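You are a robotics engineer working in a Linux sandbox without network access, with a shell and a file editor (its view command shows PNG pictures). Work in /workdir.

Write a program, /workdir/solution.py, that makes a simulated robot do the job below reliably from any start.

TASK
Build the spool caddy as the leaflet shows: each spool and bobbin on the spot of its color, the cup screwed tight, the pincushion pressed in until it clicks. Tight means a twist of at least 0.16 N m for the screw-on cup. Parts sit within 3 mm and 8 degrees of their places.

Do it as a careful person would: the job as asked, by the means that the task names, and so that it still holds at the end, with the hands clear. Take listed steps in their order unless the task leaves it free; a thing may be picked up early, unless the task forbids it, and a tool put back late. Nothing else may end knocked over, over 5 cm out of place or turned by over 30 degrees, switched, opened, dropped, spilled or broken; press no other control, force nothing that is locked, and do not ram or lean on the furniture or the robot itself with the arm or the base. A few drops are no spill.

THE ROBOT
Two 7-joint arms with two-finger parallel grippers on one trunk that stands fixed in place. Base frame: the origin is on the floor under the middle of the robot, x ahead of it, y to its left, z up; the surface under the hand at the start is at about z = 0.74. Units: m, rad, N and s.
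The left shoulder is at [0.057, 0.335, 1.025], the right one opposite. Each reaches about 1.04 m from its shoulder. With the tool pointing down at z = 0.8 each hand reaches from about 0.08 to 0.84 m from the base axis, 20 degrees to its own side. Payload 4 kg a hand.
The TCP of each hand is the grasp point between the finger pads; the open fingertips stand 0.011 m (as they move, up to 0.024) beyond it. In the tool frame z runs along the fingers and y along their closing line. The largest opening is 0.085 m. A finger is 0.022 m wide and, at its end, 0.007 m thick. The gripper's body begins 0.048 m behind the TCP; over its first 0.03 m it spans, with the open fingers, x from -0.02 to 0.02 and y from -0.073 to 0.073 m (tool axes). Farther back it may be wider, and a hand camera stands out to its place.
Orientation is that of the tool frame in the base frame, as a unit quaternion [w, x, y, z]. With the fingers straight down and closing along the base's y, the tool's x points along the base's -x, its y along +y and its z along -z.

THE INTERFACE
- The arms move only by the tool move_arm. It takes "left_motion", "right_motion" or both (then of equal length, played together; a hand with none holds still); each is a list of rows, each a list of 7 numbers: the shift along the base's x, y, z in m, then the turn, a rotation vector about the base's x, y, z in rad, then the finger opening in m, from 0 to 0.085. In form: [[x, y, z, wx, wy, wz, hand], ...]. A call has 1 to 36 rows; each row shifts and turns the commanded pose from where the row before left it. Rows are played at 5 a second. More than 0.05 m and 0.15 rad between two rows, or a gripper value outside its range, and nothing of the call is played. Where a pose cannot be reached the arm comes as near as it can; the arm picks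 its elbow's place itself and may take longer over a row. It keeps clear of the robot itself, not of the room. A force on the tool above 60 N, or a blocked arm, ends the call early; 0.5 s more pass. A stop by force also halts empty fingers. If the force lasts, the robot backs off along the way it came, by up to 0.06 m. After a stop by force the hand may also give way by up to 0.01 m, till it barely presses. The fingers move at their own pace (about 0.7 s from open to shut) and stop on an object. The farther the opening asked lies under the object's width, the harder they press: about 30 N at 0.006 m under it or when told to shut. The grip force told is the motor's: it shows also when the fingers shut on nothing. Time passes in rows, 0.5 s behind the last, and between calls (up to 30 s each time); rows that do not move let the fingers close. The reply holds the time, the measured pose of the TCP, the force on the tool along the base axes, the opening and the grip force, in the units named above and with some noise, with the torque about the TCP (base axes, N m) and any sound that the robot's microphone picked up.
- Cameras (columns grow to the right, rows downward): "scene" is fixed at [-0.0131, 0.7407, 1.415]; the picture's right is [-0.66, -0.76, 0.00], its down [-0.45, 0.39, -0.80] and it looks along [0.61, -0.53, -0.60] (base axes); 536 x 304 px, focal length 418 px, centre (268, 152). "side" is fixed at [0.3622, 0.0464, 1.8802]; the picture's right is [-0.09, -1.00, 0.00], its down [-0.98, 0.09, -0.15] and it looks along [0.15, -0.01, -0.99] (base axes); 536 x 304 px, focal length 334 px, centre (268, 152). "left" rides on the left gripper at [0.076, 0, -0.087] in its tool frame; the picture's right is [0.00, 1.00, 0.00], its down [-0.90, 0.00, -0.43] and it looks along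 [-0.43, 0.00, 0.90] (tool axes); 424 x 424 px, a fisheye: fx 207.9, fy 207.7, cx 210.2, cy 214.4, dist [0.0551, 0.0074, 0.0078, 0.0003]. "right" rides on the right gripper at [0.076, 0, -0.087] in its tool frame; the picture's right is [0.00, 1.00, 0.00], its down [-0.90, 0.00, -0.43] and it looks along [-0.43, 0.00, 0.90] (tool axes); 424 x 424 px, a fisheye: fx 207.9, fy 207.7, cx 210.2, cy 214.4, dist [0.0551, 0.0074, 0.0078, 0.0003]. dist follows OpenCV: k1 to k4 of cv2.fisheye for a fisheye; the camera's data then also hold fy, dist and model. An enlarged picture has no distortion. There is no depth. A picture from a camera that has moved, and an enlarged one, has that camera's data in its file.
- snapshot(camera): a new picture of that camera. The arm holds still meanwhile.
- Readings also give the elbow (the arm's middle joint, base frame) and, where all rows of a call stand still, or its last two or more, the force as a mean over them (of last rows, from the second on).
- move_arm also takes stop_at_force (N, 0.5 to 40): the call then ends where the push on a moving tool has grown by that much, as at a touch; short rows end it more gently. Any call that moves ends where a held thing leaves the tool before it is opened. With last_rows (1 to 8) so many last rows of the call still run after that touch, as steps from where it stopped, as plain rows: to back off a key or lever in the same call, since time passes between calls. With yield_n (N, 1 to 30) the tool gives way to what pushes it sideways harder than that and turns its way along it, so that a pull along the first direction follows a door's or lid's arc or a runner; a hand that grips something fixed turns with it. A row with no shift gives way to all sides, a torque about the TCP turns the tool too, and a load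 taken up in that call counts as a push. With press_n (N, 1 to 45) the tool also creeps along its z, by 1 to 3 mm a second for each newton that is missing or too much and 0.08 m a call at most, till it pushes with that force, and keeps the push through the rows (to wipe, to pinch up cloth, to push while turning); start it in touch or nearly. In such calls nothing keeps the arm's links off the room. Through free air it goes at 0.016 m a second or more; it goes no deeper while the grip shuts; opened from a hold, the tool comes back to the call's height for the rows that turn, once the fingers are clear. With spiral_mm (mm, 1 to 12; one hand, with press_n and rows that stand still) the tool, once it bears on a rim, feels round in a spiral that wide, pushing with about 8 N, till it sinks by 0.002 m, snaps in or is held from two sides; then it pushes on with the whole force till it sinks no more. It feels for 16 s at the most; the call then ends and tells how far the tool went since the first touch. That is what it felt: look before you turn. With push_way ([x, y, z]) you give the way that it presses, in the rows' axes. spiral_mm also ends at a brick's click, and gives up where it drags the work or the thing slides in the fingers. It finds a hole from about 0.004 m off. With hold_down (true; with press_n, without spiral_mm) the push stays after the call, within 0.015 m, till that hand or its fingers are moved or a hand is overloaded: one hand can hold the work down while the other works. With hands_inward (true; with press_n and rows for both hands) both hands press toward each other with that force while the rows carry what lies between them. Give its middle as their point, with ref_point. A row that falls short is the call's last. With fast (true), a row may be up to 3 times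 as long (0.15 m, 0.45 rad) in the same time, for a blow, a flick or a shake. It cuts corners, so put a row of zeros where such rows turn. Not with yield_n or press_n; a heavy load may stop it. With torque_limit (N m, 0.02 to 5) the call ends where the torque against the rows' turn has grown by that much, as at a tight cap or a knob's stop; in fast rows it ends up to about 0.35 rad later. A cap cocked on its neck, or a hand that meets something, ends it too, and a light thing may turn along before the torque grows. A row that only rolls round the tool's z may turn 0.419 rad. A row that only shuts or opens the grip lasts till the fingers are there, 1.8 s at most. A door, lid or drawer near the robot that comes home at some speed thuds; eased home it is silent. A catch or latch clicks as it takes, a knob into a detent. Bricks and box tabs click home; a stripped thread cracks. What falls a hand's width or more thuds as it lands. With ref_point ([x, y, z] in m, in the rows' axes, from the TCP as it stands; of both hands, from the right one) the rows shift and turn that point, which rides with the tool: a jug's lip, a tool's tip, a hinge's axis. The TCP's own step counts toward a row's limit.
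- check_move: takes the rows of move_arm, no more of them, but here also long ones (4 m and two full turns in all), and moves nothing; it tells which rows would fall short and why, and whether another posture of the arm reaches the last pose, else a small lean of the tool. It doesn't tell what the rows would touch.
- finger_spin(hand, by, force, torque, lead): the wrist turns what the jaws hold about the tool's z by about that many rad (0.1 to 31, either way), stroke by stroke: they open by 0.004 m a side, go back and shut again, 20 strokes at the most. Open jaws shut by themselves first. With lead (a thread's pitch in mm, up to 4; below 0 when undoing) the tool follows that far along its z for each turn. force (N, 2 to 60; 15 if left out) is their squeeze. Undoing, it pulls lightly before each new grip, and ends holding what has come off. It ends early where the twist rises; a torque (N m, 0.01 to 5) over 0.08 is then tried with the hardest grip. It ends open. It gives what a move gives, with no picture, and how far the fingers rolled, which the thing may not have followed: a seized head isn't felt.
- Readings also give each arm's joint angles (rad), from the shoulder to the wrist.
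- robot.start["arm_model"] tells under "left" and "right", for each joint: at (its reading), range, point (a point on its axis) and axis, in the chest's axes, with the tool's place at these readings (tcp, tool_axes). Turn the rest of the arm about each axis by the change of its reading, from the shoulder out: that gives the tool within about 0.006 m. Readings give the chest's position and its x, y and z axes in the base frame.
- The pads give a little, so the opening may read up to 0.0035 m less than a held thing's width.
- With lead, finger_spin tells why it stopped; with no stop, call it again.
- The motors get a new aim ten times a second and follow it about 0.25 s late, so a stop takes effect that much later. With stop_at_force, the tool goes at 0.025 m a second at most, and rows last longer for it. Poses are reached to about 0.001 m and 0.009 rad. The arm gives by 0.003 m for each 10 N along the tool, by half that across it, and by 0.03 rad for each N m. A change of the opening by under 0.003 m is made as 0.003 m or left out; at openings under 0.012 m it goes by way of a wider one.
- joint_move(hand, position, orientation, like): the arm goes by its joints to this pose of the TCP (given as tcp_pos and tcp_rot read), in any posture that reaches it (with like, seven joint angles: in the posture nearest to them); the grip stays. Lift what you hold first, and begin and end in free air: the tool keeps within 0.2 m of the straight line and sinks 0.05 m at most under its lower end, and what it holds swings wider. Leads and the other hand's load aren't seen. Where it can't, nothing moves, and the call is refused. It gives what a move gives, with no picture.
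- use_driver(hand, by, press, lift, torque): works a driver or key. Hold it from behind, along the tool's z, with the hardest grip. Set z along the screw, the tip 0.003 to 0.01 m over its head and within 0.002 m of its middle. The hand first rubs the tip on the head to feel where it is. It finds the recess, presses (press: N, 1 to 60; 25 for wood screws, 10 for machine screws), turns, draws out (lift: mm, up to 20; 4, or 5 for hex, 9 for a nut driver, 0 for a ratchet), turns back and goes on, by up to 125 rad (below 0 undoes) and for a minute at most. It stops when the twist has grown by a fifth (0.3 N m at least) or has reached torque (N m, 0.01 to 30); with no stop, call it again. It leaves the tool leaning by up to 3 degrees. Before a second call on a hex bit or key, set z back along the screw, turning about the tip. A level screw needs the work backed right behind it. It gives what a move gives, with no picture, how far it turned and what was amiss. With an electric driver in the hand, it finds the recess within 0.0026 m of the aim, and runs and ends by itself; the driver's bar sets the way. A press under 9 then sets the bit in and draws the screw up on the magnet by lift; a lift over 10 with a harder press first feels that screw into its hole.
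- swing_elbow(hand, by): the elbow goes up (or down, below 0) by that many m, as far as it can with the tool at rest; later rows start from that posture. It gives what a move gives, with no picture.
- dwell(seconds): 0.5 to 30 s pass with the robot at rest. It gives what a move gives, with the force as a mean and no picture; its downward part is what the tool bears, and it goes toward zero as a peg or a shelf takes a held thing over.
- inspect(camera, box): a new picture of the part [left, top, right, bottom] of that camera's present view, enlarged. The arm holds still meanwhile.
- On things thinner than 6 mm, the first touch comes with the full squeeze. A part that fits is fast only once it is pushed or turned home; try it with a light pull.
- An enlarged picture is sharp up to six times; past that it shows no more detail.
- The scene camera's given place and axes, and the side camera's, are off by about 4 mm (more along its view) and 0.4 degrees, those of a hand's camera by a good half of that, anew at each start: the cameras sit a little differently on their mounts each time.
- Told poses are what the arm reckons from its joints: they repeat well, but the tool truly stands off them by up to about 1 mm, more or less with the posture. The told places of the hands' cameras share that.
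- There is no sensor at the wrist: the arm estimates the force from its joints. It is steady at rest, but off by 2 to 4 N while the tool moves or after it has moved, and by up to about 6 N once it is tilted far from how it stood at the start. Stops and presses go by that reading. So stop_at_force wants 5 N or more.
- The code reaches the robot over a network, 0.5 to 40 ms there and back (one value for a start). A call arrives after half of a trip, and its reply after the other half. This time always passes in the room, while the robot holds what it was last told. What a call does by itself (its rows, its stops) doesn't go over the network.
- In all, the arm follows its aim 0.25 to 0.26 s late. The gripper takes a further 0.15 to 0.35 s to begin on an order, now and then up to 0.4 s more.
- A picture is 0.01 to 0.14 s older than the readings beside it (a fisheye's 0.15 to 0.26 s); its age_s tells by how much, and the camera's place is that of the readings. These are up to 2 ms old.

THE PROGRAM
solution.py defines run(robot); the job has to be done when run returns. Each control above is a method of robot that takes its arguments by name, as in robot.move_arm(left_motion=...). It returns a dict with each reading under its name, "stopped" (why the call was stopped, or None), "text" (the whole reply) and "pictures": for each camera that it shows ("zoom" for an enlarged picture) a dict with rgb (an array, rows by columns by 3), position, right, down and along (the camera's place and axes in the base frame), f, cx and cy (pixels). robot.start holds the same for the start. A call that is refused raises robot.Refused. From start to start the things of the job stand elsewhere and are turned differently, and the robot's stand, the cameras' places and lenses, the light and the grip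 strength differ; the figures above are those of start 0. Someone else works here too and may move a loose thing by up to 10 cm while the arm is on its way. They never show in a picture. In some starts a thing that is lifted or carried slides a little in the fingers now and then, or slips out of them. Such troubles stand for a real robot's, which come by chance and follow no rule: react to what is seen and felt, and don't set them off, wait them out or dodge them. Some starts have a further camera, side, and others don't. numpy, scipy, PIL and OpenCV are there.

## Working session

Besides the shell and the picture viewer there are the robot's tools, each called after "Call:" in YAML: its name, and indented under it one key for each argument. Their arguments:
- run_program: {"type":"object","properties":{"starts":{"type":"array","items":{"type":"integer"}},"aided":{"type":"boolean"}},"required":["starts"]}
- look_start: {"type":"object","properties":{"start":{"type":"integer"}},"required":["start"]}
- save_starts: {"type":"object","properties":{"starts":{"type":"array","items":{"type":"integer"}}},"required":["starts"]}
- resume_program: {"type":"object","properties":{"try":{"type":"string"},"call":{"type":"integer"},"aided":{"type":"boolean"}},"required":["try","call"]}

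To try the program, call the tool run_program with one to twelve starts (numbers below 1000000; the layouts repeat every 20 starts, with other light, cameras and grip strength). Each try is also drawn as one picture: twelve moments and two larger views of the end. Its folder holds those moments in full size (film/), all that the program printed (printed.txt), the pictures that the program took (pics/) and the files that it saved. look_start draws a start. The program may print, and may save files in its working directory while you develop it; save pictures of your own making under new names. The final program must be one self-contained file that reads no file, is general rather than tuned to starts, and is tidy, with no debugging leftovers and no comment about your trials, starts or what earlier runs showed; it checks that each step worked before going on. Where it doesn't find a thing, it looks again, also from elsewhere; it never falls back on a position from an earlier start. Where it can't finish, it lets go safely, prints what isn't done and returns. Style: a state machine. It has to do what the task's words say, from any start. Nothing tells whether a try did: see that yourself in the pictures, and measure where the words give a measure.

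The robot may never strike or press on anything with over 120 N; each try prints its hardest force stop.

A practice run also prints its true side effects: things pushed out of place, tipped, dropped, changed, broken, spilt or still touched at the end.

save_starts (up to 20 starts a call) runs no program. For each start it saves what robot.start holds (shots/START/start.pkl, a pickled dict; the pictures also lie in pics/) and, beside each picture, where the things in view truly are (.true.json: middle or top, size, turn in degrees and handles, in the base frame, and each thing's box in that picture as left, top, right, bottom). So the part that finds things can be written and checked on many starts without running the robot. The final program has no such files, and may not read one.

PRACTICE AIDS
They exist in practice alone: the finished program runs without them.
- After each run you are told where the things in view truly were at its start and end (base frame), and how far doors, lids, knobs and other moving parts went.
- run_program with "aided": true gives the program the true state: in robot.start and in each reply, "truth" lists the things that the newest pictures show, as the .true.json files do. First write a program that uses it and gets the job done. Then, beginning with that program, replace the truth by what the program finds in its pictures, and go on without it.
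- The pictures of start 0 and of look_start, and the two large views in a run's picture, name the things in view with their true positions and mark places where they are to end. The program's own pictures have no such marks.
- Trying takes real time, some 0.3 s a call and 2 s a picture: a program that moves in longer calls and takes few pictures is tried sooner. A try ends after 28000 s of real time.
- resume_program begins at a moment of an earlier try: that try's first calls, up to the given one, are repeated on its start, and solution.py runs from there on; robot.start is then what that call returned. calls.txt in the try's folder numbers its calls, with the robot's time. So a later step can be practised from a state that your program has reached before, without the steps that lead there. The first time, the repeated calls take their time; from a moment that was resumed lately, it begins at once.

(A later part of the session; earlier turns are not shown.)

```bash
cd /workdir && cat src/c_measure.py src/d_a_shape.py src/d_hand.py
```

```text
# ---------------------------------------------------------------- measuring things by their edges

def contours(thing, eye):
    """Points on the edges that this eye sees of the thing, and their directions, in its own frame."""
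    kind = thing.kind
    eye = (eye - thing.foot) @ thing.frame()
    facing, distance = math.atan2(eye[1], eye[0]), math.hypot(eye[0], eye[1]) + 1e-9
    around = np.arange(40) * 2 * np.pi / 40
    circles = [(height * MM * UP, radius * MM, around) for radius, height in kind.rims]
    if kind in (BASE, DECK):
        circles += [(middle, radius, around) for middle, radius in spots(kind)]
    circles += [(height * MM * UP, radius * MM, facing + np.linspace(-0.9, 0.9, 14) * math.acos(radius * MM / distance))
                for radius, height in kind.hems if distance > 1.5 * radius * MM]
    points = [middle + radius * level(angles) for middle, radius, angles in circles]
    ways = [level(angles + np.pi / 2) for _, _, angles in circles]
    for radius, low, high in np.array(kind.walls) * MM:
        for side in (-1, 1) if distance > 1.5 * radius else ():
            heights = np.linspace(low, high, 12)[:, None]
            points.append(radius * level(facing + side * math.acos(radius / distance)) + heights * UP)
            ways.append(np.tile(UP, (len(heights), 1)))
    points, ways = np.concatenate(points), np.concatenate(ways)
    if not kind.rims:
        return points, ways
    radius, height = np.array(kind.rims[0]) * MM
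    crossing = eye + (points - eye) * (height - eye[2]) / (points[:, 2:] - eye[2])
    seen = (points[:, 2] > height - 1e-6) | (np.hypot(crossing[:, 0], crossing[:, 1]) > 0.98 * radius)
    return points[seen], ways[seen]


def sample(image, pixels):
    pixels = pixels.astype(np.float32)
    return cv2.remap(image, pixels[..., 0], pixels[..., 1], cv2.INTER_LINEAR, borderMode=cv2.BORDER_REPLICATE)


def shades(view, blur):
    return cv2.GaussianBlur(np.sqrt(view.rgb / np.float32(view.rgb.mean())), (0, 0), blur)


def edge_tensor(view, blur):
    image = shades(view, blur)
    gx, gy = (cv2.Sobel(image, cv2.CV_32F, *order) * blur / 8 for order in ((1, 0), (0, 1)))
    return np.stack([dot(gx, gx), dot(gx, gy), dot(gy, gy)], -1)


def edge_support(tensor, pixels, normals):
    """For each set of pixels: how much edge runs through them across their normals."""
    tensor, (nx, ny) = sample(tensor, pixels), normals.T
    across = dot(tensor, np.stack([nx * nx, 2 * nx * ny, ny * ny], -1))
    along = tensor[..., 0] + tensor[..., 2] - across
    return ((across - along) / (across + along + 0.03 ** 2)).mean(-1)


def nearest_edges(image, pixels, normals, reach):
    """How far along each normal the strongest edge lies, and how steep it is."""
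    steps = np.arange(-reach - 1.5, reach + 1.6, 0.5)
    lines = pixels[:, None] + steps[:, None] * normals[:, None]
    aside = normals[:, None, ::-1] * [1, -1]
    shade = sum(sample(image, lines + k * aside) for k in (-2, 0, 2)) / 3
    slope = np.linalg.norm(shade[:, 4:] - shade[:, :-4], axis=-1) / 2
    before, here, after = slope[:, :-2], slope[:, 1:-1], slope[:, 2:]
    peaks = here * (here >= before) * (here > after) * (1 - 0.4 * np.abs(steps[3:-3]) / reach)
    best = np.arange(len(pixels)), peaks.argmax(1)
    bend = np.minimum(before[best] - 2 * here[best] + after[best], -1e-9)
    offsets = steps[3:-3][best[1]] + np.clip(0.25 * (before[best] - after[best]) / bend, -0.5, 0.5)
    return offsets, peaks[best]


@dataclass
class Measurement:
    thing: Thing
    quality: float      # share of the expected edges that are there
    view: View
    points: np.ndarray  # the edges that were found: in the thing's frame, in the picture, and their normals
    pixels: np.ndarray
    normals: np.ndarray


class Fit:
    """Lays a thing's edges on those of an enlarged picture.

    Each freedom is a shift and a turn about the pivot by which the thing is likely to be off.
    The first ones are searched through to 2.5 times that size.
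    """

    def __init__(self, view, thing, freedoms, searched, pivot=None):
        self.view, self.thing, self.freedoms, self.searched = view, thing, np.array(freedoms), searched
        self.pivot = thing.foot if pivot is None else pivot
        self.image, self.tensors = shades(view, 1.0), {}

    def moved(self, amounts):
        motion = amounts @ self.freedoms
        return self.thing.moved(motion[:3], turn(motion[3:]), self.pivot)

    def outline(self, amounts):
        """The edge points that are in the picture, their pixels, their normals and how the freedoms move them."""
        view, guess = self.view, self.moved(amounts)
        points, ways = contours(guess, view.place)
        pixels = view.project(guess.point(points))
        normals = unit(view.project(guess.point(points + 1e-4 * ways)) - pixels)[:, ::-1] * [1, -1]
        slopes = np.array([view.project(self.moved(amounts + 0.1 * step).point(points)) - pixels
                           for step in np.eye(len(amounts))]) * 10
        inside = ((pixels > 3) & (pixels < view.rgb.shape[0] - 4)).all(1)
        if inside.sum() < 20:
            raise Trouble(f"the {self.thing} is out of the picture")
        return points[inside], pixels[inside], normals[inside], slopes[:, inside]

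    def candidates(self, amounts, span, count, keep):
        """The best peaks of edge support in a grid round these amounts."""
        _, pixels, normals, slopes = self.outline(amounts)
        trials, step = grid(*[np.linspace(-span, span, count)] * self.searched), 2 * span / (count - 1)
        slopes = slopes[:self.searched]
        blur = round(float(np.clip(0.6 * step * np.abs(slopes).mean(1).max(), 1.2, 4)), 1)
        if blur not in self.tensors:
            self.tensors[blur] = edge_tensor(self.view, blur)
        support = edge_support(self.tensors[blur], pixels + np.tensordot(trials, slopes, 1), normals)
        support -= 0.004 * dot(trials, trials)
        for _ in range(keep):
            best = trials[np.argmax(support)]
            support[np.abs(trials - best).max(1) < 1.5 * step] = -np.inf
            yield amounts + np.pad(best, (0, len(amounts) - self.searched))

    def refined(self, amounts):
        """Least squares from these amounts on: (merit, measurement)."""
        amounts = next(self.candidates(amounts, 0.3, 7, 1))
        for reach in (4, 3, 2):
            points, pixels, normals, slopes = self.outline(amounts)
            offsets, steepness = nearest_edges(self.image, pixels, normals, reach)
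            pulls, change = dot(slopes, normals).T, np.zeros(len(amounts))
            for _ in range(6):
                misses = offsets - pulls @ change
                weights = ramp(steepness, 0.004, 0.02) / (1 + (misses / 0.7) ** 2) / 1.5 ** 2
                change = np.linalg.solve(pulls.T @ (weights[:, None] * pulls) + np.eye(len(amounts)),
                                         pulls.T @ (weights * offsets) - amounts)
            amounts = amounts + change
        good = (np.abs(misses) < 1.5) & (steepness > 0.008)
        found = Measurement(self.moved(amounts), good.mean(), self.view, points[good],
                            (pixels + offsets[:, None] * normals)[good], normals[good])
        return found.quality - 0.008 * amounts @ amounts, found

    def best(self):
        unmoved = np.zeros(len(self.freedoms))
        starts = [unmoved, *self.candidates(unmoved, 2.5, 31 if self.searched < 3 else 19, 5)]
        return max(map(self.refined, starts), key=lambda result: result[0])[1]


def measure(view, thing, freedoms, searched, pivot=None):
    return Fit(view, thing, freedoms, searched, pivot).best()


def shift(way, size):
    return np.concatenate([size * MM * np.asarray(way, float), np.zeros(3)])


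def spin(axis, size):
    return np.concatenate([np.zeros(3), size * np.asarray(axis, float)])


def camera_mount(measurements):
    """How a hand's camera sits, from measurements of the base with the hand turned differently.

    Returns the mount's shift and turn, and the base.
    """
    base = measurements[0].thing
    doubts = np.concatenate([[0.01, 0.01, 0.0003, 0.1], [0.003] * 3, [0.005] * 3,
                             np.tile([0.0003] * 3 + [0.0007] * 3, len(measurements))])

    def standing(x):
        return replace(base, foot=np.array([*base.foot[:2], TABLE]) + x[:3], yaw=base.yaw + x[3], axis=UP)

    def misses(scaled):
        x = scaled * doubts
        return np.concatenate([scaled] + [
            dot(m.view.remount(x[4:10] + own).project(standing(x).point(m.points)) - m.pixels, m.normals) / 0.6
            for m, own in zip(measurements, x[10:].reshape(-1, 6))])

    x = least_squares(misses, np.zeros(len(doubts))).x * doubts
    return x[4:10], standing(x)


def hand_balls(opening):
    """The hand as balls (x, y, z, radius) in the tool frame."""
    half, tip = opening / 2 / MM, fingertip(opening) / MM
    finger = [(x, half + 3.2, tip - 4.5, 4.5) for x in (-7, 0, 7)]
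    finger += [(x, half + 6.5, tip - back, 7) for x in (-5, 5) for back in (16, 28)]
    for share in (0, 0.5, 1):
        finger.append((0, (1 - share) * (half + 14) + share * 60, (1 - share) * (tip - 46) - share * 75, 14))
        finger += [(x, (1 - share) * (half + 7) + share * 14, (1 - share) * (tip - 46) - share * 62, 7)
                   for x in (-13, 13)]
    body = [(0, 0, -78, 30), (0, 0, -135, 44), (0, 0, -215, 50), (0, 0, -300, 56), (-42, 0, -98, 21),
            (80, 0, -97, 22), (55, -24, -149, 27), (55, 24, -149, 27)]
    return np.array(finger + [(x, -y, z, r) for x, y, z, r in finger] + body) * MM


class Hand:
    """One arm with its gripper and its camera."""

    UPPER_ARM, FOREARM, SPAN, WRIST_TO_TCP = 0.4208, 0.3143, 0.718, 0.3095
    CAMERA_AT = np.array([0.076, 0.0, -0.087])

    def __init__(self, robot, name, readings):
        self.robot, self.name, self.readings = robot, name, readings
        self.side = 1 if name == "left" else -1
        self.shoulder = np.array([0.06, 0.33 * self.side, readings["chest position"][2]])
        self.opening = 0.085
        self.load = None    # the held part in the tool frame
        self.mount = np.zeros(6)
        self.lens = robot.start["pictures"][name]
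        self.lens_axes = self.tool_axes().T @ camera_axes(self.lens)
        self.pose, self.axes = self.measured(), self.tool_axes()

    def read(self, what):
        return np.array(self.readings[f"{self.name}_{what}"], float)

    def tool_axes(self):
        w, x, y, z = self.read("tcp_rot")
        return Rotation.from_quat([x, y, z, w]).as_matrix()

    def measured(self):
        """The pose as read, with the heading counted along the wrist's range of turning."""
        at, axes = self.read("tcp_pos"), self.tool_axes()
        forearm = at - self.WRIST_TO_TCP * axes[:, 2] - self.read("elbow")
        rough = math.atan2(forearm[1], forearm[0]) - self.side * self.read("joint angles")[6]
        heading = rough + wrap(math.atan2(axes[0, 1], -axes[1, 1]) - rough)
        return np.array([*at, heading, math.atan2(axes[2, 0], -axes[2, 2])])

    def bearing(self, place):
        return math.atan2(place[1] - self.shoulder[1], place[0] - self.shoulder[0])

    def elbow_and_wrist(self, poses):
        """Both from the shoulder, with the elbow as high as it goes."""
        wrist = poses[..., :3] - self.WRIST_TO_TCP * frames(poses)[..., 2] - self.shoulder
        span, way = np.linalg.norm(wrist, axis=-1, keepdims=True), unit(wrist)
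        along = (self.UPPER_ARM ** 2 - self.FOREARM ** 2 + span ** 2) / (2 * span)
        rise = np.sqrt(np.maximum(self.UPPER_ARM ** 2 - along ** 2, 0))
        return way * along + unit(UP - way * way[..., 2:]) * rise, wrist

    def ease(self, poses):
        """Room left to the nearest joint limit or singular posture: below 0 a pose is not used."""
        axes = frames(poses)
        elbow, wrist = self.elbow_and_wrist(poses)
        span, forearm = np.linalg.norm(wrist, axis=-1), unit(wrist - elbow)
        hinge = unit(np.cross(axes[..., 2], forearm))
        bend = np.arccos(np.clip(dot(forearm, axes[..., 2]), -1, 1))
        twist = np.arccos(np.clip(dot(hinge, unit(np.cross(wrist, UP))), -1, 1))
        roll = np.arccos(np.clip(dot(hinge, axes[..., 1]), -1, 1))
        across = np.minimum(self.side * poses[..., 1], self.side * (wrist + self.shoulder)[..., 1])
        return np.min([(self.SPAN - span) * 10, (span - 0.28) * 10, (across + 0.3) * 10, bend - 0.35,
                       1.9 - bend, 1.4 - twist, 2.6 - roll], axis=0)

    def within_reach(self, poses):
        """The poses, drawn in towards the shoulder as far as they have to be."""
        wrist = self.elbow_and_wrist(poses)[1]
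        out = np.linalg.norm(wrist[..., :2], axis=-1, keepdims=True)
        excess = np.maximum(out - np.sqrt(self.SPAN ** 2 - wrist[..., 2:] ** 2), 0)
        return poses - excess / out * np.concatenate([wrist[..., :2], 0 * wrist], -1)

    def balls(self):
        balls = hand_balls(max(self.opening, float(self.read("opening"))))
        return balls if self.load is None else np.vstack([balls, load_balls(self.load)])

    def grips(self, kind):
        return abs(self.read("opening") - kind.grip_width * MM) < 3.5 * MM and self.read("grip_force") > 8

    def holding(self):
        """The held part as it stands now."""
        return self.load.moved(self.read("tcp_pos"), self.tool_axes(), np.zeros(3))

    def load_tilt(self):
        """The tilt of the hand at which the held part is upright."""
        return math.atan2(self.load.axis[0], -self.load.axis[2])

    def poses_for(self, foot, headings):
        """The poses in which the held part stands upright on this place."""
        poses = np.zeros(np.shape(headings) + (5,))
        poses[..., 3], poses[..., 4] = headings, self.load_tilt()
        poses[..., :3] = foot - frames(poses) @ self.load.foot
        return poses

    def call(self, control, **arguments):
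        reply = getattr(self.robot, control)(**arguments)
        self.readings.update(reply, heard=reply.get("heard"))
        return reply

    def move(self, *waypoints, opening=None, step=0.045, rest=1, **stops):
        """Goes through the waypoints in straight lines; returns why it was stopped, or None."""
        if opening is not None:
            self.opening = float(np.clip(opening, 0, 0.085))
        path = through([self.pose, *waypoints, *[waypoints[-1]] * rest], step, 0.14)
        axes = frames(path)
        axes[0] = self.axes
        turns = Rotation.from_matrix(axes[1:] @ axes[:-1].transpose(0, 2, 1)).as_rotvec()
        rows = [[*shift, *spin, self.opening] for shift, spin
                in zip(np.diff(path[:, :3], axis=0).tolist(), turns.tolist())]
        for first in range(0, len(rows), 36):
            reply = self.call("move_arm", **{f"{self.name}_motion": rows[first:first + 36]}, **stops)
            if reply["stopped"]:
                self.pose, self.axes = self.measured(), self.tool_axes()
                return reply["stopped"]
        self.pose, self.axes = path[-1], axes[-1]
        return None

    def go(self, *waypoints, **options):
        """A move through free air, which has to arrive."""
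        stopped = self.move(*waypoints, **options)
        if stopped:
            raise Trouble(f"the {self.name} arm was stopped: {stopped}")
        off = self.measured() - self.pose
        if np.linalg.norm(off[:3]) > 1.3 * MM or np.linalg.norm(off[3:]) > 0.012:
            self.pose, self.axes = self.measured(), self.tool_axes()
        else:
            self.pose = self.pose + 0.3 * np.array([*off[:3], 0, 0])
        if np.linalg.norm(off[:3]) > 20 * MM or np.linalg.norm(off[3:]) > 0.1:
            raise Trouble(f"the {self.name} arm fell short of its pose")

    def raise_elbow(self):
        missing = self.shoulder[2] + self.elbow_and_wrist(self.pose)[0][2] - self.read("elbow")[2]
        if missing > 0.02:
            self.call("swing_elbow", hand=self.name, by=float(missing))

    def look(self):
        return View(self.robot.snapshot(camera=self.name)["pictures"][self.name], self.mount)

    def expected_view(self):
        """The camera as it stands now, without taking a picture."""
        axes = self.tool_axes()
        right, down, along = (axes @ self.lens_axes).T
        position = self.read("tcp_pos") + axes @ self.CAMERA_AT
        return View({**self.lens, "position": position, "right": right, "down": down, "along": along},
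                    self.mount)

    def zoom(self, points):
        """An enlarged picture that holds these points."""
        pixels = self.expected_view().project(points)
        size = self.lens["rgb"].shape[0]
        half = int(np.clip(np.ptp(pixels, axis=0).max() / 2 + 8, size / 12, size / 2))
        u, v = np.clip((pixels.min(0) + pixels.max(0)) / 2, half, size - half).astype(int).tolist()
        reply = self.robot.inspect(camera=self.name, box=[u - half, v - half, u + half, v + half])
        return View(reply["pictures"]["zoom"], self.mount)
```

```bash
cd /workdir && cat src/e_plan.py src/f_scene.py
```

```text
# ---------------------------------------------------------------- keeping clear and choosing grips

TILTS = (0.0, 0.12, 0.25, 0.4, 0.55, 0.7, 0.85, -0.2, -0.4)
HEADINGS = np.linspace(-2.55, 2.55, 35)
TRAVEL_GAP, WORK_GAP, LIFT, MAY_BE_MOVED = 20 * MM, 3 * MM, 70 * MM, 0.1
NOTHING = np.array([9, 9, 0, 0])


def posts(thing):
    """The thing as upright posts (x, y, radius, top) that stand on the table."""
    kind = thing.kind
    if kind is LEAFLET:
        spread = grid(np.linspace(0.1, 1, 7), np.linspace(-0.198, 0.198, 17))
        own = np.column_stack([spread[:, :1] * LEAFLET_SLOPE + spread[:, 1:] * [0, 1, 0] + 0.025 * UP,
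                               np.full(len(spread), 0.02)])
    elif kind is RACK:
        own = np.array([(x, 0, RACK.height * MM, 0.028) for x in np.linspace(-0.07, 0.07, 7)])
    elif kind is BASE:
        own = np.array([(0, 0, k.height * MM, k.radius * MM) for k in (BASE, ROD)])
    elif kind is DECK:
        own = np.array([(0, 0, DECK_PLATE, DECK.radius * MM), (0, 0, DECK.height * MM, DECK.grip_width / 2 * MM)]
                       + [(*(middle + BOBBIN.entry * MM * UP), 2.5 * MM) for middle, _ in spots(DECK)])
    else:
        own = np.array([(0, 0, height * MM, kind.radius * MM) for height in np.linspace(0, kind.height, 4)])
    at = thing.point(own[:, :3])
    return np.column_stack([at[:, :2], own[:, 3], at[:, 2] + own[:, 3] * math.hypot(*thing.axis[:2])])


def load_balls(thing):
    """A held thing as balls, from its place in the tool frame."""
    kind = thing.kind
    size = min(kind.radius, kind.height / 2) * MM
    rims = [ring(kind.radius * MM - size, height, 1 if size == kind.radius * MM else 10)
            for height in np.linspace(size / 2, kind.height * MM - size, 3)]
    centres = thing.point(np.concatenate(rims))
    return np.column_stack([centres, np.full(len(centres), size)])


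def ball_gaps(poses, balls, obstacles):
    """Level and upright distances from each ball's centre to each obstacle, for each pose."""
    centres = poses[..., None, :3] + balls[:, :3] @ frames(poses).swapaxes(-1, -2)
    apart = np.linalg.norm(centres[..., None, :2] - obstacles[:, :2], axis=-1) - obstacles[:, 2]
    return np.maximum(apart, 0), centres[..., None, 2] - obstacles[:, 3]


def clearance(poses, balls, obstacles):
    apart, above = ball_gaps(poses, balls, obstacles)
    return (np.hypot(apart, np.maximum(above, 0)) - balls[:, 3:]).min((-1, -2))


def clear_height(poses, balls, obstacles, gap=TRAVEL_GAP):
    """The lowest height of the TCP at which each pose keeps this gap to everything."""
    apart, above = ball_gaps(poses, balls, np.vstack([obstacles, [0, 0, 9, TABLE]]))
    room = (balls[:, 3:] + gap) ** 2 - apart ** 2
    return poses[..., 2] + np.where(room > 0, np.sqrt(np.abs(room)) - above, -1).max((-1, -2))


def at_height(poses, height):
    raised = np.array(poses, float)
    raised[..., 2] = height
    return raised


def grip_poses(kind, foot, headings, tilt):
    """The hand on an upright part. A tilted hand takes it with the low corners of its pads."""
    poses = np.zeros(np.shape(headings) + (5,))
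    poses[..., 3], poses[..., 4] = headings, tilt
    axes, corner = frames(poses), np.clip(16 * tilt, -7, 7) * MM
    height = kind.tips_at * MM + (11 * MM - abs(corner)) * abs(math.sin(tilt))
    poses[..., :3] = foot + height * UP + corner * axes[..., 0] - fingertip(kind.grip_width * MM) * axes[..., 2]
    return poses


def in_tool_frame(thing, position, axes):
    return thing.moved(-position, axes.T, position)


def open_to(kind):
    """The opening with which the fingers go round a part."""
    return (kind.grip_width + (10 if kind in (PIN, DECK, BOBBIN) else 14)) * MM


def above(poses, balls, obstacles):
    """The poses, raised until the hand is free to travel."""
    return at_height(poses, np.maximum(clear_height(poses, balls, obstacles), poses[..., 2] + LIFT))


def pose_costs(hand, poses, kind, foot, obstacles):
    """How awkward each pose on a part is, with the way down to it; infinite where it won't do."""
    costs = np.full(len(poses), np.inf)
    usable = hand.ease(poses) > 0
    poses, balls = poses[usable], hand_balls(open_to(kind))
    if not len(poses):
        return costs
    near = np.vstack([obstacles[np.linalg.norm(obstacles[:, :2] - foot[:2], axis=1) < 0.35], NOTHING])
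    gap = clearance(poses, balls, np.vstack([near[near[:, 3] > foot[2] + 2 * MM], NOTHING]))
    gap[clear_height(poses, balls, near, MM) > poses[:, 2]] = 0
    raised = at_height(poses, np.maximum(above(poses, balls, near)[:, 2], poses[:, 2] + kind.entry * MM + TRAVEL_GAP))
    ease = np.minimum(hand.ease(poses), hand.ease(raised))
    costs[usable] = np.where((ease > 0) & (gap > WORK_GAP),
                             ramp(ease, 0.7, 0) ** 2 + 3 * ramp(gap, 18 * MM, 0) ** 2 + 1.2 * np.abs(poses[:, 4])
                             + 0.03 * np.abs(poses[:, 3] - hand.bearing(foot)), np.inf)
    return costs


def crossing(hand, goal, obstacles):
    """The lowest way over everything to a pose; the hand straightens up for it where it has to."""
    start, balls = hand.pose, hand.balls()
    upright = np.array([1, 1, 1, 1, 0])
    for corners in ([start, goal], [start, start * upright, goal * upright, goal]):
        line = straight = through(corners, 0.015, 0.14)
        for _ in range(2):
            needed = clear_height(line, balls, obstacles)
            if (line[:, 2] < needed).any():
                line = at_height(straight, np.maximum(straight[:, 2], needed.max()))
            line = hand.within_reach(line)
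        if hand.ease(line).min() > -0.1:
            break
    return line


def viewpoint(hand, pose, thing, obstacles):
    """A place over the pose from which the camera sees the thing at a slant, past the fingers."""
    balls = hand.balls()
    poses = above(pose - np.arange(0, 0.15, 0.015)[:, None] * [*level(pose[3]), 0, 0], balls, obstacles)
    poses[:, 2] = np.maximum.accumulate(poses[:, 2])
    costs = np.linspace(0, 0.3, len(poses)) + 20 * np.maximum(-hand.ease(poses), 0)
    balls = balls[balls[:, 2] > -0.045]
    for i, axes in enumerate(frames(poses)):
        sights = (hull_points(thing) - poses[i, :3]) @ axes - hand.CAMERA_AT
        to_balls = balls[:, :3] - hand.CAMERA_AT
        beside = np.linalg.norm(np.cross(unit(sights)[:, None], to_balls), axis=-1) - balls[:, 3]
        slant = np.linalg.norm((axes @ unit(sights.mean(0)))[:2])
        hidden = np.maximum(ramp(beside.min(1), 6 * MM, 0), ramp(unit(sights) @ hand.lens_axes[:, 2], 0.72, 0.6))
        costs[i] += 3 * hidden.mean() + ramp(slant, 0.28, 0.1)
    return poses[np.argmin(costs)]


@dataclass
class Plan:
    hand: Hand
    pick: np.ndarray
    cost: float


def plan_transfer(hands, thing, goal, obstacles):
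    """The least awkward grip with which one hand takes the thing to the goal's place, or None."""
    kind, options = thing.kind, []
    for hand in hands:
        for tilt in TILTS:
            picks = grip_poses(kind, thing.foot, hand.bearing(thing.foot) + HEADINGS, tilt)
            puts = grip_poses(kind, goal.foot, hand.bearing(goal.foot) + HEADINGS, tilt)
            costs = pose_costs(hand, picks, kind, thing.foot, obstacles)[:, None]
            if np.isfinite(costs).any():
                costs = (costs + pose_costs(hand, puts, kind, goal.foot, obstacles)
                         + turning_costs(thing, goal, puts[:, 3] - picks[:, 3:4])).min(1)
                options.append(Plan(hand, picks[np.argmin(costs)], costs.min()))
    return min((plan for plan in options if np.isfinite(plan.cost)), key=lambda plan: plan.cost, default=None)


def turning_costs(thing, goal, turns):
    return 0.03 * np.abs(turns) + 0.8 * np.abs(wrap(thing.yaw + turns - goal.yaw)) * (thing.kind is DECK)


def plan_put(hand, goal, obstacles):
    """The least awkward pose in which the held part stands on the goal's place, or None."""
    puts = hand.poses_for(goal.foot, hand.bearing(goal.foot) + np.linspace(*HEADINGS[[0, -1]], 171))
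    costs = (pose_costs(hand, puts, goal.kind, goal.foot, obstacles)
             + turning_costs(hand.holding(), goal, puts[:, 3] - hand.pose[3]))
    return puts[np.argmin(costs)] if np.isfinite(costs.min()) else None


def plan_strokes(hands, kind, foot, obstacles):
    """The hand and the longest run of its poses round a part on the rod, by rising heading."""
    runs = []
    for hand in hands:
        for tilt in TILTS:
            poses = grip_poses(kind, foot, hand.bearing(foot) + HEADINGS, tilt)
            costs = pose_costs(hand, poses, kind, foot, obstacles)
            edges = np.flatnonzero(np.diff(np.concatenate([[0], costs < 1.9 + 1.2 * abs(tilt), [0]])))
            runs += [(min(last - first, 24) - 8 * costs[first:last].min(), hand, poses[first:last])
                     for first, last in edges.reshape(-1, 2) if last - first > 3]
    if not runs:
        raise Trouble(f"there is no room to turn the {kind.name}")
    return max(runs, key=lambda run: run[0])[1:]


# ---------------------------------------------------------------- the map of the table

class Scene:
    """Where everything stands, and where each part belongs. A thing without a foot is lost."""

    def __init__(self):
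        self.leaflet, self.base, self.rack = Thing(LEAFLET), Thing(BASE), Thing(RACK)
        self.column, self.deck = Thing(COLUMN, "walnut"), Thing(DECK)
        self.cup, self.cushion = Thing(CUP, "yellow"), Thing(CUSHION, "red")
        self.pins, self.spools, self.bobbins = ([Thing(kind, colour) for colour in COLOURS]
                                                for kind in (PIN, SPOOL, BOBBIN))
        self.steps = [self.pins, self.spools, [self.column], [self.deck], self.bobbins, [self.cup], [self.cushion]]
        self.parts = [part for step in self.steps for part in step]
        self.things = [self.leaflet, self.base, self.rack, *self.parts]
        self.slots = {pin: np.array([(i - 2) * RACK_PITCH, 0, (RACK.height - PIN.entry) * MM])
                      for i, pin in enumerate(self.pins)}

    def standing(self):
        return [thing for thing in self.things if thing.foot is not None]

    def on_table(self):
        """The things that stand on the table by themselves."""
        return [thing for thing in self.things if not thing.fitted and thing not in self.slots]

    def seat(self, part):
        """The part as it stands in the finished caddy."""
        kind = part.kind
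        if kind in (PIN, SPOOL, BOBBIN):
            carrier = self.deck if kind is BOBBIN else self.base
            foot = carrier.point(spots(carrier.kind)[COLOURS.index(part.colour)][0])
        else:
            stack = [BASE, COLUMN, DECK, CUP, CUSHION]
            foot = self.base.foot + sum(below.height for below in stack[:stack.index(kind)]) * MM * UP
        sunk = kind.entry * MM if kind in (PIN, CUSHION) else 0
        return replace(part, foot=foot - sunk * UP, axis=UP, yaw=self.base.yaw + DECK_TURN)

    def landmark(self, part):
        """What the part is aimed at."""
        if part.kind is PIN:
            return Thing(HOLE, foot=self.seat(part).foot + PIN.entry * MM * UP)
        if part.kind is SPOOL:
            return self.seat(self.pins[self.spools.index(part)])
        return {BOBBIN: self.deck, CUSHION: self.cup}.get(part.kind) or Thing(ROD, foot=self.base.foot)

    def move_base(self, to):
        """Takes the base to a new place on the map, with all that is on it."""
        foot, spin = self.base.foot, turn(wrap(to.yaw - self.base.yaw) * UP)
        for thing in self.things:
            if thing.fitted or thing is self.base:
                thing.take_place_of(thing.moved((to.foot - foot) * [1, 1, 0], spin, foot))

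    def lose(self, thing):
        """Marks what has to be looked for again."""
        thing = self.rack if thing in self.slots else self.base if thing.fitted else thing
        thing.doubted = True

    def update(self, pictures):
        """Looks for all that is lost, doubted or gone, and returns what the pictures do not show."""
        wanted = {thing: replace(thing) for thing in self.on_table()
                  if not thing.held and (thing.foot is None or thing.doubted or is_gone(thing, pictures))}
        for thing in self.standing():
            if thing not in wanted and not (self.base in wanted and thing.fitted) and thing.kind is not PIN:
                for picture in pictures:
                    picture.cover(hull_points(thing))
        missing = find_all(list(wanted.values()), pictures)
        for thing, found in wanted.items():
            if found in missing:
                continue
            thing.doubted = False
            if thing is self.rack and thing.foot is not None:
                found.yaw = thing.yaw + wrap(2 * (found.yaw - thing.yaw)) / 2
            if thing is self.base and thing.foot is not None:
                self.move_base(found)
            thing.take_place_of(found)
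        if self.rack.foot is not None:
            for pin, slot in self.slots.items():
                pin.foot, pin.axis = self.rack.point(slot), UP
        return [thing for thing, found in wanted.items() if found in missing]

    def obstacles(self, but=None, margin=0.0):
        """Posts for everything else; those of loose things are widened by the margin."""
        return np.vstack([NOTHING] + [posts(thing) + [0, 0, 0 if thing.fitted or thing is self.leaflet else margin, 0]
                                      for thing in self.standing() if thing is not but and not thing.held])

    def free_place(self, part):
        """The part on a clear patch of table that both hands reach."""
        places = grid(np.arange(0.38, 0.62, 0.02), np.arange(-0.3, 0.31, 0.02), [TABLE])
        obstacles = self.obstacles(part)
        room = (np.linalg.norm(places[:, None, :2] - obstacles[:, :2], axis=-1) - obstacles[:, 2]).min(1)
        best = np.argmax(np.minimum(room, 0.09 + part.kind.radius * MM) - 0.1 * np.abs(places[:, 1]))
        return replace(part, foot=places[best], axis=UP)
```

```bash
cd /workdir && cat src/g_job.py; cat build.sh dev/tail.py dev/rec.py dev/skip.py
```

```text
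# ---------------------------------------------------------------- the job

PARK = np.array([0.42, 0.45, 1.08, 0.0, 0.25])
LOOKOUTS = ([PARK, (0.52, 0.1, 1.08, 0, 0.3), (0.72, 0.38, 1.08, 0, 0.3)],
            [(0.38, 0.2, 1.05, 1.2, 0), (0.66, 0.08, 1.08, -0.6, 0.35), (0.58, 0.5, 1.05, 0.9, 0.1)])
X, Y = np.eye(3)[:2]
TOUCH, HARDEST_PUSH = 8, 52
TIGHT, TWIST_STOP = 0.2, 0.3
CLEAR_ENOUGH = 0.3
PATIENCE = 6


class State(Enum):
    SURVEY = auto()
    CALIBRATE = auto()
    CHOOSE = auto()
    APPROACH = auto()
    GRIP = auto()
    AIM = auto()
    INSERT = auto()
    SET_DOWN = auto()
    CHECK = auto()
    TURN_DECK = auto()
    SCREW = auto()
    PRESS = auto()
    RECOVER = auto()
    FINISH = auto()
    DONE = auto()


class Job:
    """The state machine: each state is a method that returns the next state."""

    def __init__(self, robot):
        readings = dict(robot.start)
        self.robot, self.scene = robot, Scene()
        self.hands = [Hand(robot, name, readings) for name in ("left", "right")]
        self.hand, self.part = self.hands[0], None
        self.pick = self.put = self.mouth = None
        self.tints, self.calibrated = {}, False
        self.done, self.failures, self.misses = set(), Counter(), 0

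    def run(self):
        state = State.SURVEY
        while state is not State.DONE:
            try:
                state = getattr(self, state.name.lower())()
            except (Trouble, self.robot.Refused) as trouble:
                print(f"{state.name.lower()} ({self.part or 'table'}): {trouble}")
                self.failures[self.part] += 1
                state = State.DONE if state is State.FINISH else State.RECOVER
                if self.failures[self.part] > PATIENCE + 3:
                    state = State.DONE
        undone = [str(part) for part in self.scene.parts if part not in self.done]
        print("Not done: " + ", ".join(undone) if undone else "The caddy is built.")

    # ------------------------------------------------------------ moves and looks

    def obstacles(self, margin=0.0):
        return self.scene.obstacles(margin=margin)

    def rise(self):
        """Straight up, gently at first, until the hand is free to travel."""
        hand = self.hand
        top = above(hand.pose, hand.balls(), self.obstacles())
        hand.go(*[at_height(top, hand.pose[2] + gain * MM) for gain in (4, 10, 20, 35)], hand.within_reach(top))

    def travel(self, goal, opening=None, margin=MAY_BE_MOVED):
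        hand = self.hand
        if opening is not None:
            hand.opening = opening
        way = crossing(hand, goal, self.obstacles(margin))
        lengths = np.linalg.norm(np.diff(way, axis=0) / [0.04, 0.04, 0.04, 0.13, 0.13], axis=1).cumsum()
        rows = [way[min(np.searchsorted(lengths, length), len(way) - 1)] for length in np.arange(1, lengths[-1])]
        first, last = ([corner] * 2 if np.abs(corner - end).max() > 5 * MM else []
                       for corner, end in ((way[0], hand.pose), (way[-1], goal)))
        hand.go(*first, *rows, *last, goal, rest=2)

    def use(self, hand):
        """Changes hands, with the other one out of the way."""
        if hand is not self.hand:
            self.park()
            self.hand = hand

    def park(self):
        hand = self.hand
        place = PARK * [1, hand.side, 1, 1, 1]
        if np.abs(hand.pose - place).max() > 0.02:
            self.travel(place, None if hand.load else 0.085)
            hand.raise_elbow()

    def painted(self, view, hand):
        picture = Painted(view, self.tints[hand])
        if hand.load:
            axes = view.told_axes @ hand.lens_axes.T
            picture.cover(hull_points(hand.load.moved(view.told_place - axes @ hand.CAMERA_AT, axes, np.zeros(3))))
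        return picture

    def glance(self):
        """Checks in a wide picture that the things near the hand still stand where the map has them."""
        hand = self.hand
        picture = self.painted(hand.look(), hand)
        for thing in self.scene.on_table():
            if (thing.foot is not None and not thing.held and thing.kind is not LEAFLET
                    and np.linalg.norm((thing.foot - hand.pose[:3])[:2]) < 0.25 and is_gone(thing, [picture])):
                self.scene.lose(thing)
                raise Trouble(f"the {thing} is no longer where it was")

    def look_at(self, thing, pose, opening=None, margin=MAY_BE_MOVED):
        if opening is not None:
            self.hand.opening = opening
        self.travel(viewpoint(self.hand, pose, thing, self.obstacles()), margin=margin)

    def locate(self, thing, doubt, height_doubt=0.4):
        """Measures a thing that is expected within about 2.5 times the doubt (mm) of its place."""
        kind, pivot = thing.kind, None
        searched, fitted = [shift(X, doubt), shift(Y, doubt)], [shift(UP, height_doubt)]
        if kind is PIN:
            pivot, leaning = thing.foot + PIN.entry / 2 * MM * UP, [spin(X, 0.04), spin(Y, 0.04)]
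            searched, fitted = (searched, fitted + leaning) if doubt > 2 else (leaning, fitted + searched)
        elif kind in (BASE, DECK):
            searched.append(spin(UP, 0.015 * doubt))
        elif height_doubt > 1:
            searched, fitted = searched + fitted, []
        points = hull_points(thing)
        view = self.hand.zoom(np.concatenate([points + 2 * doubt * MM * way for way in (X, Y, -X, -Y)]))
        found = measure(view, thing, searched + fitted, len(searched), pivot)
        if found.quality < CLEAR_ENOUGH:
            raise Trouble(f"the {thing} does not show where it was expected")
        return found

    def measure_load(self):
        """Measures how the part sits between the fingers."""
        hand = self.hand
        held, at, (x, y, z) = hand.holding(), hand.read("tcp_pos"), hand.tool_axes().T
        freedoms = [shift(held.axis, 4), shift(np.cross(y, held.axis), 1),
                    spin(UP, 0.02) if held.kind is DECK else spin(y, 0.03), shift(y, 0.7)]
        points = hull_points(held)
        view = hand.zoom(np.concatenate([points + 3 * MM * held.axis, points - 8 * MM * held.axis]))
        found = measure(view, held, freedoms, 3, at + 0.012 * z)
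        if found.quality < CLEAR_ENOUGH:
            raise Trouble(f"the {held} does not show between the fingers")
        hand.load = in_tool_frame(found.thing, at, hand.tool_axes())

    def lower(self, pose):
        """Straight down on to a part with open fingers."""
        if self.hand.move(pose, stop_at_force=TOUCH):
            raise Trouble("the fingers met something on their way down")

    def shut(self, kind):
        self.hand.move(self.hand.pose, opening=0, rest=0)
        if not self.hand.grips(kind):
            raise Trouble(f"the fingers did not close on the {kind.name}")

    def release(self):
        hand, part = self.hand, self.part
        part.take_place_of(replace(hand.holding(), axis=UP))
        part.held, hand.load = False, None
        hand.move(hand.pose, opening=open_to(part.kind), rest=0)

    # ------------------------------------------------------------ states

    def survey(self):
        """Maps the table with both hand cameras, and looks from further places for what is missing."""
        views = {hand: [] for hand in self.hands}
        for hand in self.hands:
            self.use(hand)
            self.park()
        for lookouts in LOOKOUTS:
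            for hand in self.hands:
                self.use(hand)
                for pose in lookouts:
                    self.travel(np.array(pose) * [1, hand.side, 1, hand.side, 1])
                    views[hand].append(hand.look())
                self.tints.setdefault(hand, table_tint(views[hand]))
            missing = self.scene.update([self.painted(view, hand) for hand in self.hands for view in views[hand]])
            if not missing:
                break
        for hand in self.hands:
            if hand.load:
                self.use(hand)
                return State.AIM
        if self.scene.base.foot is None:
            raise Trouble("the base is nowhere to be seen")
        return State.CHOOSE if self.calibrated else State.CALIBRATE

    def calibrate(self):
        """Finds how each camera sits on its hand, by looking at the base with the hand turned three ways."""
        base = self.scene.base
        for hand in self.hands[::-1]:
            self.use(hand)
            bearing, distance = hand.bearing(base.foot), np.linalg.norm((base.foot - hand.shoulder)[:2])
            x, y, _ = hand.shoulder + np.clip(distance, 0.42, 0.6) * level(bearing)
            measurements = []
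            for height, heading, tilt in ((1.04, -1.6, 0), (0.97, 0, 0.4 * ramp(distance, 0.62, 0.8)), (1.04, 1.6, 0)):
                self.travel(np.array([x, y, height, bearing + heading, tilt]))
                try:
                    measurements.append(self.locate(base, 4, 2))
                except Trouble:
                    self.scene.lose(base)
                    raise
            hand.mount, found = camera_mount(measurements)
            self.scene.move_base(found)
        self.calibrated = True
        return State.CHOOSE

    def choose(self):
        """Takes up the next part in the leaflet's order and plans the grip on it."""
        scene = self.scene
        step = next((step for step in scene.steps if not self.done.issuperset(step)), [])
        parts = [part for part in step if part not in self.done and self.failures[part] < PATIENCE]
        if not parts:
            return State.FINISH
        for part in parts:
            self.part, self.misses = part, 0
            if part.foot is not None and not part.doubted:
                plan = plan_transfer(self.hands, part, scene.seat(part), scene.obstacles(part))
                if plan is None and part.kind is not PIN:
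                    plan = plan_transfer(self.hands, part, scene.free_place(part), scene.obstacles(part))
                if plan:
                    self.use(plan.hand)
                    self.pick = self.put = plan.pick
                    return State.CHECK if part.fitted else State.APPROACH
        raise Trouble("it is not in sight or not in reach")

    def approach(self):
        part = self.part
        self.look_at(part, self.pick, open_to(part.kind))
        self.glance()
        try:
            found = self.locate(part, 4).thing
        except Trouble:
            self.scene.lose(part)
            raise
        at_grip = found.point(part.kind.tips_at * MM * UP)
        part.foot, part.yaw = np.array([*at_grip[:2], part.foot[2]]), found.yaw
        return State.GRIP

    def grip(self):
        hand, part = self.hand, self.part
        pose = grip_poses(part.kind, part.foot, *self.pick[3:])
        self.travel(above(pose, hand.balls(), self.obstacles()), margin=0)
        self.lower(pose)
        self.shut(part.kind)
        load = in_tool_frame(part, hand.read("tcp_pos"), hand.tool_axes())
        hand.load, part.held = replace(load, foot=load.foot * [1, 0, 1], axis=unit(load.axis * [1, 0, 1])), True
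        self.scene.slots.pop(part, None)
        self.rise()
        return State.AIM

    def aim(self):
        """Carries the part over its seat, and measures both the part and the seat."""
        hand, part, scene = self.hand, self.part, self.scene
        self.put = plan_put(hand, scene.seat(part), self.obstacles())
        if self.put is None or self.failures[part] >= PATIENCE:
            return State.SET_DOWN
        mark = scene.landmark(part)
        self.look_at(mark, self.put, margin=0 if self.misses else MAY_BE_MOVED)
        if not hand.grips(part.kind):
            raise Trouble("it has left the fingers")
        self.glance()
        self.measure_load()
        found = self.locate(mark, 0.8 if mark.kind is PIN else 2).thing
        if mark is scene.deck:
            scene.deck.foot, scene.deck.yaw = np.array([*found.foot[:2], mark.foot[2]]), found.yaw
        elif mark.kind is not PIN:
            scene.move_base(replace(scene.base, foot=scene.base.foot + found.foot - mark.foot))
        self.mouth = scene.seat(part).foot + part.kind.entry * MM * UP
        if mark.kind is PIN:
            self.mouth[:2] = found.point(PIN.height * MM * UP)[:2]
        return State.INSERT

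    def insert(self):
        """Lowers the part into its seat with a force stop, and lets go only if it went all the way."""
        hand, part, kind = self.hand, self.part, self.part.kind
        rest = self.scene.seat(part).foot + kind.proud * MM * UP
        mouth = self.mouth + (self.misses > 1) * MM * level(2.4 * self.misses)

        def pose(foot):
            return hand.poses_for(foot, self.put[3])

        over = pose(mouth + TRAVEL_GAP * UP)
        self.travel(at_height(over, max(over[2], clear_height(over, hand.balls(), self.obstacles()))), margin=0)
        if not hand.move(pose(mouth + 4 * MM * UP), stop_at_force=TOUCH):
            error = (mouth - hand.holding().foot) * [1, 1, 0]
            engaged = mouth + min(rest[2] - mouth[2] + 2 * MM, 0) * 0.25 * UP
            hand.move(*[pose(foot + error) for foot in (mouth + 2 * MM * UP, engaged, rest - 1.5 * MM * UP)],
                      step=4 * MM, stop_at_force=TOUCH)
        if not hand.grips(kind):
            raise Trouble("it has left the fingers")
        if hand.holding().foot[2] - rest[2] > min(2.5 * MM, 0.6 * (mouth[2] - rest[2])):
            self.rise()
            self.misses += 1
            if self.misses % 4 == 0:
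                raise Trouble("it does not go into its seat")
            return State.AIM
        self.release()
        part.foot, part.fitted = rest, True
        self.rise()
        return State.CHECK

    def set_down(self):
        """Stands the held part on a clear patch of the table, to be taken afresh."""
        hand, part = self.hand, self.part
        goal = self.scene.free_place(part)
        pose = plan_put(hand, goal, self.obstacles())
        if pose is None:
            pose = hand.poses_for(goal.foot, hand.bearing(goal.foot))
        self.travel(above(pose, hand.balls(), self.obstacles()))
        self.glance()
        hand.move(at_height(pose, pose[2] - 3 * MM), stop_at_force=TOUCH)
        self.release()
        part.foot[2] = TABLE
        self.rise()
        return State.CHOOSE

    def check(self):
        """Looks whether the part stays in its seat."""
        part = self.part
        self.look_at(part, grip_poses(part.kind, part.foot, *self.put[3:]), margin=0)
        found = self.locate(part, 1, 1.5).thing
        if np.linalg.norm(found.foot - part.foot) > 3 * MM:
            raise Trouble("it does not sit in its place")
        if part.kind is DECK:
            part.yaw = found.yaw
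            if abs(wrap(part.yaw - self.scene.seat(part).yaw)) > 0.04:
                return State.TURN_DECK
        if part.kind in (CUP, CUSHION):
            return State.SCREW if part.kind is CUP else State.PRESS
        self.done.add(part)
        return State.CHOOSE

    def take_hold(self, part):
        """Lowers the open hand round a part on the rod. Returns the headings through which it can turn."""
        hand, poses = plan_strokes(self.hands, part.kind, part.foot, self.scene.obstacles(part))
        self.use(hand)
        self.put = poses[len(poses) // 2]
        self.look_at(part, self.put, open_to(part.kind))
        found = self.locate(part, 1, 3 if part.kind is CUP else 0.4).thing
        part.foot[2] = max(found.foot[2], self.scene.seat(part).foot[2])
        self.scene.move_base(replace(self.scene.base, foot=self.scene.base.foot + found.foot - part.foot))
        self.put = grip_poses(part.kind, part.foot, *self.put[3:])
        self.travel(above(self.put, hand.balls(), self.obstacles()), margin=0)
        self.lower(self.put)
        return max(poses[0, 3], self.put[3] - 2.2), min(poses[-1, 3], self.put[3] + 2.2)

    def swing(self, part, heading, sink=0.0, **options):
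        """Turns the hand about the rod to a heading."""
        hand = self.hand
        count = math.ceil(abs(heading - hand.pose[3]) / 0.135) + 2
        poses = grip_poses(part.kind, part.foot, np.linspace(hand.pose[3], heading, count), self.put[4])
        poses[:, 2] -= np.linspace(0, sink, count)
        return hand.move(*poses[1:], **options)

    def turn_deck(self):
        """Turns the deck by its hub until its colours lie as in the leaflet."""
        deck = self.part
        low, high = self.take_hold(deck)
        hand = self.hand
        angle = np.clip(wrap(self.scene.seat(deck).yaw - deck.yaw), low - high, high - low)
        self.swing(deck, (low + high - angle) / 2)
        self.shut(DECK)
        self.swing(deck, (low + high + angle) / 2)
        hand.move(hand.pose, opening=open_to(DECK), rest=0)
        deck.yaw += angle
        self.put = hand.pose
        self.rise()
        self.failures[deck] += 0.5
        return State.CHECK if self.failures[deck] < PATIENCE else State.FINISH

    def screw(self):
        """Screws the cup down, stroke by stroke, until it bears the twist twice in a row."""
        cup, seat = self.part, self.scene.seat(self.part)
        low, high = self.take_hold(cup)
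        hand, lead = self.hand, THREAD_PITCH / (2 * np.pi)
        turned, proofs = 0.0, 0
        while proofs < 2:
            if turned * lead > 2 * CUP.proud * MM:
                raise Trouble("it does not come tight")
            if hand.pose[3] < low + 0.6 or not turned:
                self.swing(cup, high)
            self.shut(CUP)
            start = hand.pose[3]
            if proofs or self.swing(cup, low, (start - low) * lead, torque_limit=TWIST_STOP):
                self.swing(cup, hand.pose[3] - 0.08)
            twist = hand.read("wrist_torque")[2]
            hand.move(hand.pose, opening=open_to(CUP), rest=0)
            proofs = proofs + 1 if twist - hand.read("wrist_torque")[2] > TIGHT else 0
            turned += start - hand.pose[3]
            cup.foot[2] = max(cup.foot[2] - (start - hand.pose[3]) * lead, seat.foot[2])
        self.put = hand.pose
        self.rise()
        self.look_at(cup, self.put, margin=0)
        cup.foot[2] = self.locate(cup, 0.5, 3).thing.foot[2]
        if cup.foot[2] - seat.foot[2] > 2 * MM:
            raise Trouble("it binds before it is down")
        cup.foot = seat.foot
        self.done.add(cup)
        return State.CHOOSE

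    def press(self):
        """Presses on the pincushion with the shut fingertips, harder and harder until it clicks."""
        hand, cushion = self.hand, self.part
        pose = np.array([0, 0, 0, *self.put[3:]])
        x, _, z = frames(pose).T
        pose[:3] = cushion.point(CUSHION.height * MM * UP) - fingertip(0) * z + np.clip(60 * pose[4], -8, 8) * MM * x
        self.travel(at_height(pose, pose[2] + 0.03), opening=0, margin=0)
        idle = hand.read("contact_force")[2]
        hand.move(at_height(pose, pose[2] - 4 * MM), stop_at_force=TOUCH)
        for _ in range(25):
            if hand.readings.get("heard") or hand.read("contact_force")[2] - idle > HARDEST_PUSH:
                break
            hand.move(at_height(hand.pose, hand.pose[2] - 2.5 * MM))
        clicked = hand.readings.get("heard")
        hand.move(at_height(pose, pose[2] + 0.01), step=0.01)
        self.rise()
        if not clicked:
            raise Trouble("no click was heard")
        cushion.foot = self.scene.seat(cushion).foot
        self.done.add(cushion)
        return State.CHOOSE

    def recover(self):
        """Gets the hand clear, with the part if it still holds it, and has the table surveyed again."""
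        hand, part = self.hand, self.part
        if hand.load and not hand.grips(part.kind):
            hand.load, part.held, part.foot = None, False, None
        if not hand.load:
            hand.move(hand.pose, opening=max(hand.opening, open_to(part.kind) if part else 0), rest=0)
        if clear_height(hand.pose, hand.balls(), self.obstacles()) > hand.pose[2]:
            self.rise()
        return State.SURVEY if self.failures[part] <= PATIENCE else State.FINISH

    def finish(self):
        if self.hand.load:
            self.set_down()
        self.park()
        return State.DONE


def run(robot):
    Job(robot).run()
#!/bin/sh
# usage: build.sh [dev]
cd /workdir; export LC_ALL=C
if [ "$1" = dev ]; then cat src/*.py dev/rec.py dev/tail.py > solution.py; else cat src/*.py > solution.py; fi
python3 -m py_compile solution.py && rm -rf __pycache__
_run=run
def run(robot):
    rec=Rec(robot); job=Job(rec); MEAS=[]; g=globals()
    _measure=g['measure']; _print=print
    def measure(view,thing,freedoms,searched,pivot=None):
        m=_measure(view,thing,freedoms,searched,pivot); t=m.thing
        d=lambda t:(t.kind.name,t.colour,t.foot.copy(),t.yaw,t.axis.copy())
        MEAS.append(dict(call=len(rec.log)-1,state=job.state,hand=job.hand.name,mount=job.hand.mount.copy(),guess=d(thing),found=d(t),quality=m.quality,freedoms=np.array(freedoms),searched=searched,pivot=pivot))
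        say(f"    M {thing} q={m.quality:.2f} d={np.round((t.foot-thing.foot)*1000,1).tolist()} at={np.round(t.foot,4).tolist()} ax={np.round(t.axis[:2],3).tolist()} dyaw={wrap(t.yaw-thing.yaw):.3f}")
        return m
    g['measure']=measure
    g['print']=lambda *a:(_print(*a),say('!!',*a))
    def traced(name,f):
        def call():
            job.state=name; h=job.hand
            say(f"== {name} {job.part} {h.name}"+(f" load z={h.holding().foot[2]:.4f}" if h.load else ''))
            r=f()
            if name=='calibrate': say('   mounts',[np.round(x.mount*1000,1).tolist() for x in job.hands],job.scene.base.foot,job.scene.base.yaw)
            if name=='survey': say('   map',[(str(t),None if t.foot is None else np.round(t.foot[:2],3).tolist()) for t in job.scene.on_table()])
            return r
        return call
    for s in State:
        n=s.name.lower()
        if n!='done': setattr(job,n,traced(n,getattr(job,n)))
    _release=job.release
    def release():
        say(f"    R {job.part} dz={(job.hand.holding().foot-job.scene.seat(job.part).foot)*1000}") if job.scene.deck.foot is not None else 0
        _release()
    job.release=release
    try: job.run()
    except Exception: say(traceback.format_exc()); raise
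    finally:
        rec.save(); pickle.dump(MEAS,open('meas.pkl','wb'))
import pickle, time, traceback
LOG = open('log.txt', 'w')
def say(*a): LOG.write(" ".join(map(str,a))+"\n"); LOG.flush()
class Rec:
    def __init__(s, r):
        s._r = r; s.start = r.start; s.Refused = r.Refused; s.log = [('start', {}, r.start)]
    def __getattr__(s, name):
        f = getattr(s._r, name)
        def call(**k):
            r = f(**k); s.log.append((name, k, r))
            if 'left_tcp_pos' in r:
                h = k.get('hand') or ('left' if 'left_motion' in k else 'right')
                ex = {a: b for a, b in k.items() if 'motion' not in a and a != 'hand'}
                say(f"  #{len(s.log)-1} {name} {h[0]} n={len(k.get(h+'_motion',[]))} {ex or ''} t={r['time']} p{r[h+'_tcp_pos']} F{r[h+'_contact_force']} Tz{r[h+'_wrist_torque'][2]} op{r[h+'_opening']} g{r[h+'_grip_force']} q{np.round(r[h+'_joint angles'],2).tolist()} {r['stopped'] or ''} {r.get('heard') or ''}")
            else: say(f"  #{len(s.log)-1} {name} {k}")
            return r
        return call
    def save(s):
        out=[]
        for n,k,r in s.log:
            r=dict(r); pics={}
            for c,p in r.get('pictures',{}).items():
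                p=dict(p); p['png']=cv2.imencode('.png',p.pop('rgb'))[1]; pics[c]=p
            r['pictures']=pics; out.append((n,k,r))
        pickle.dump(out, open('log.pkl', 'wb'))
_choose=Job.choose
def choose(self):
    sc=self.scene
    for p in sc.parts:
        if p.foot is None and p not in self.done:
            say('SKIP',p,p.colour); self.done.add(p)
            if p.kind is PIN: self.done.add(sc.spools[sc.pins.index(p)])
            if p.kind in (COLUMN,DECK,CUP): return State.FINISH
    return _choose(self)
Job.choose=choose
```

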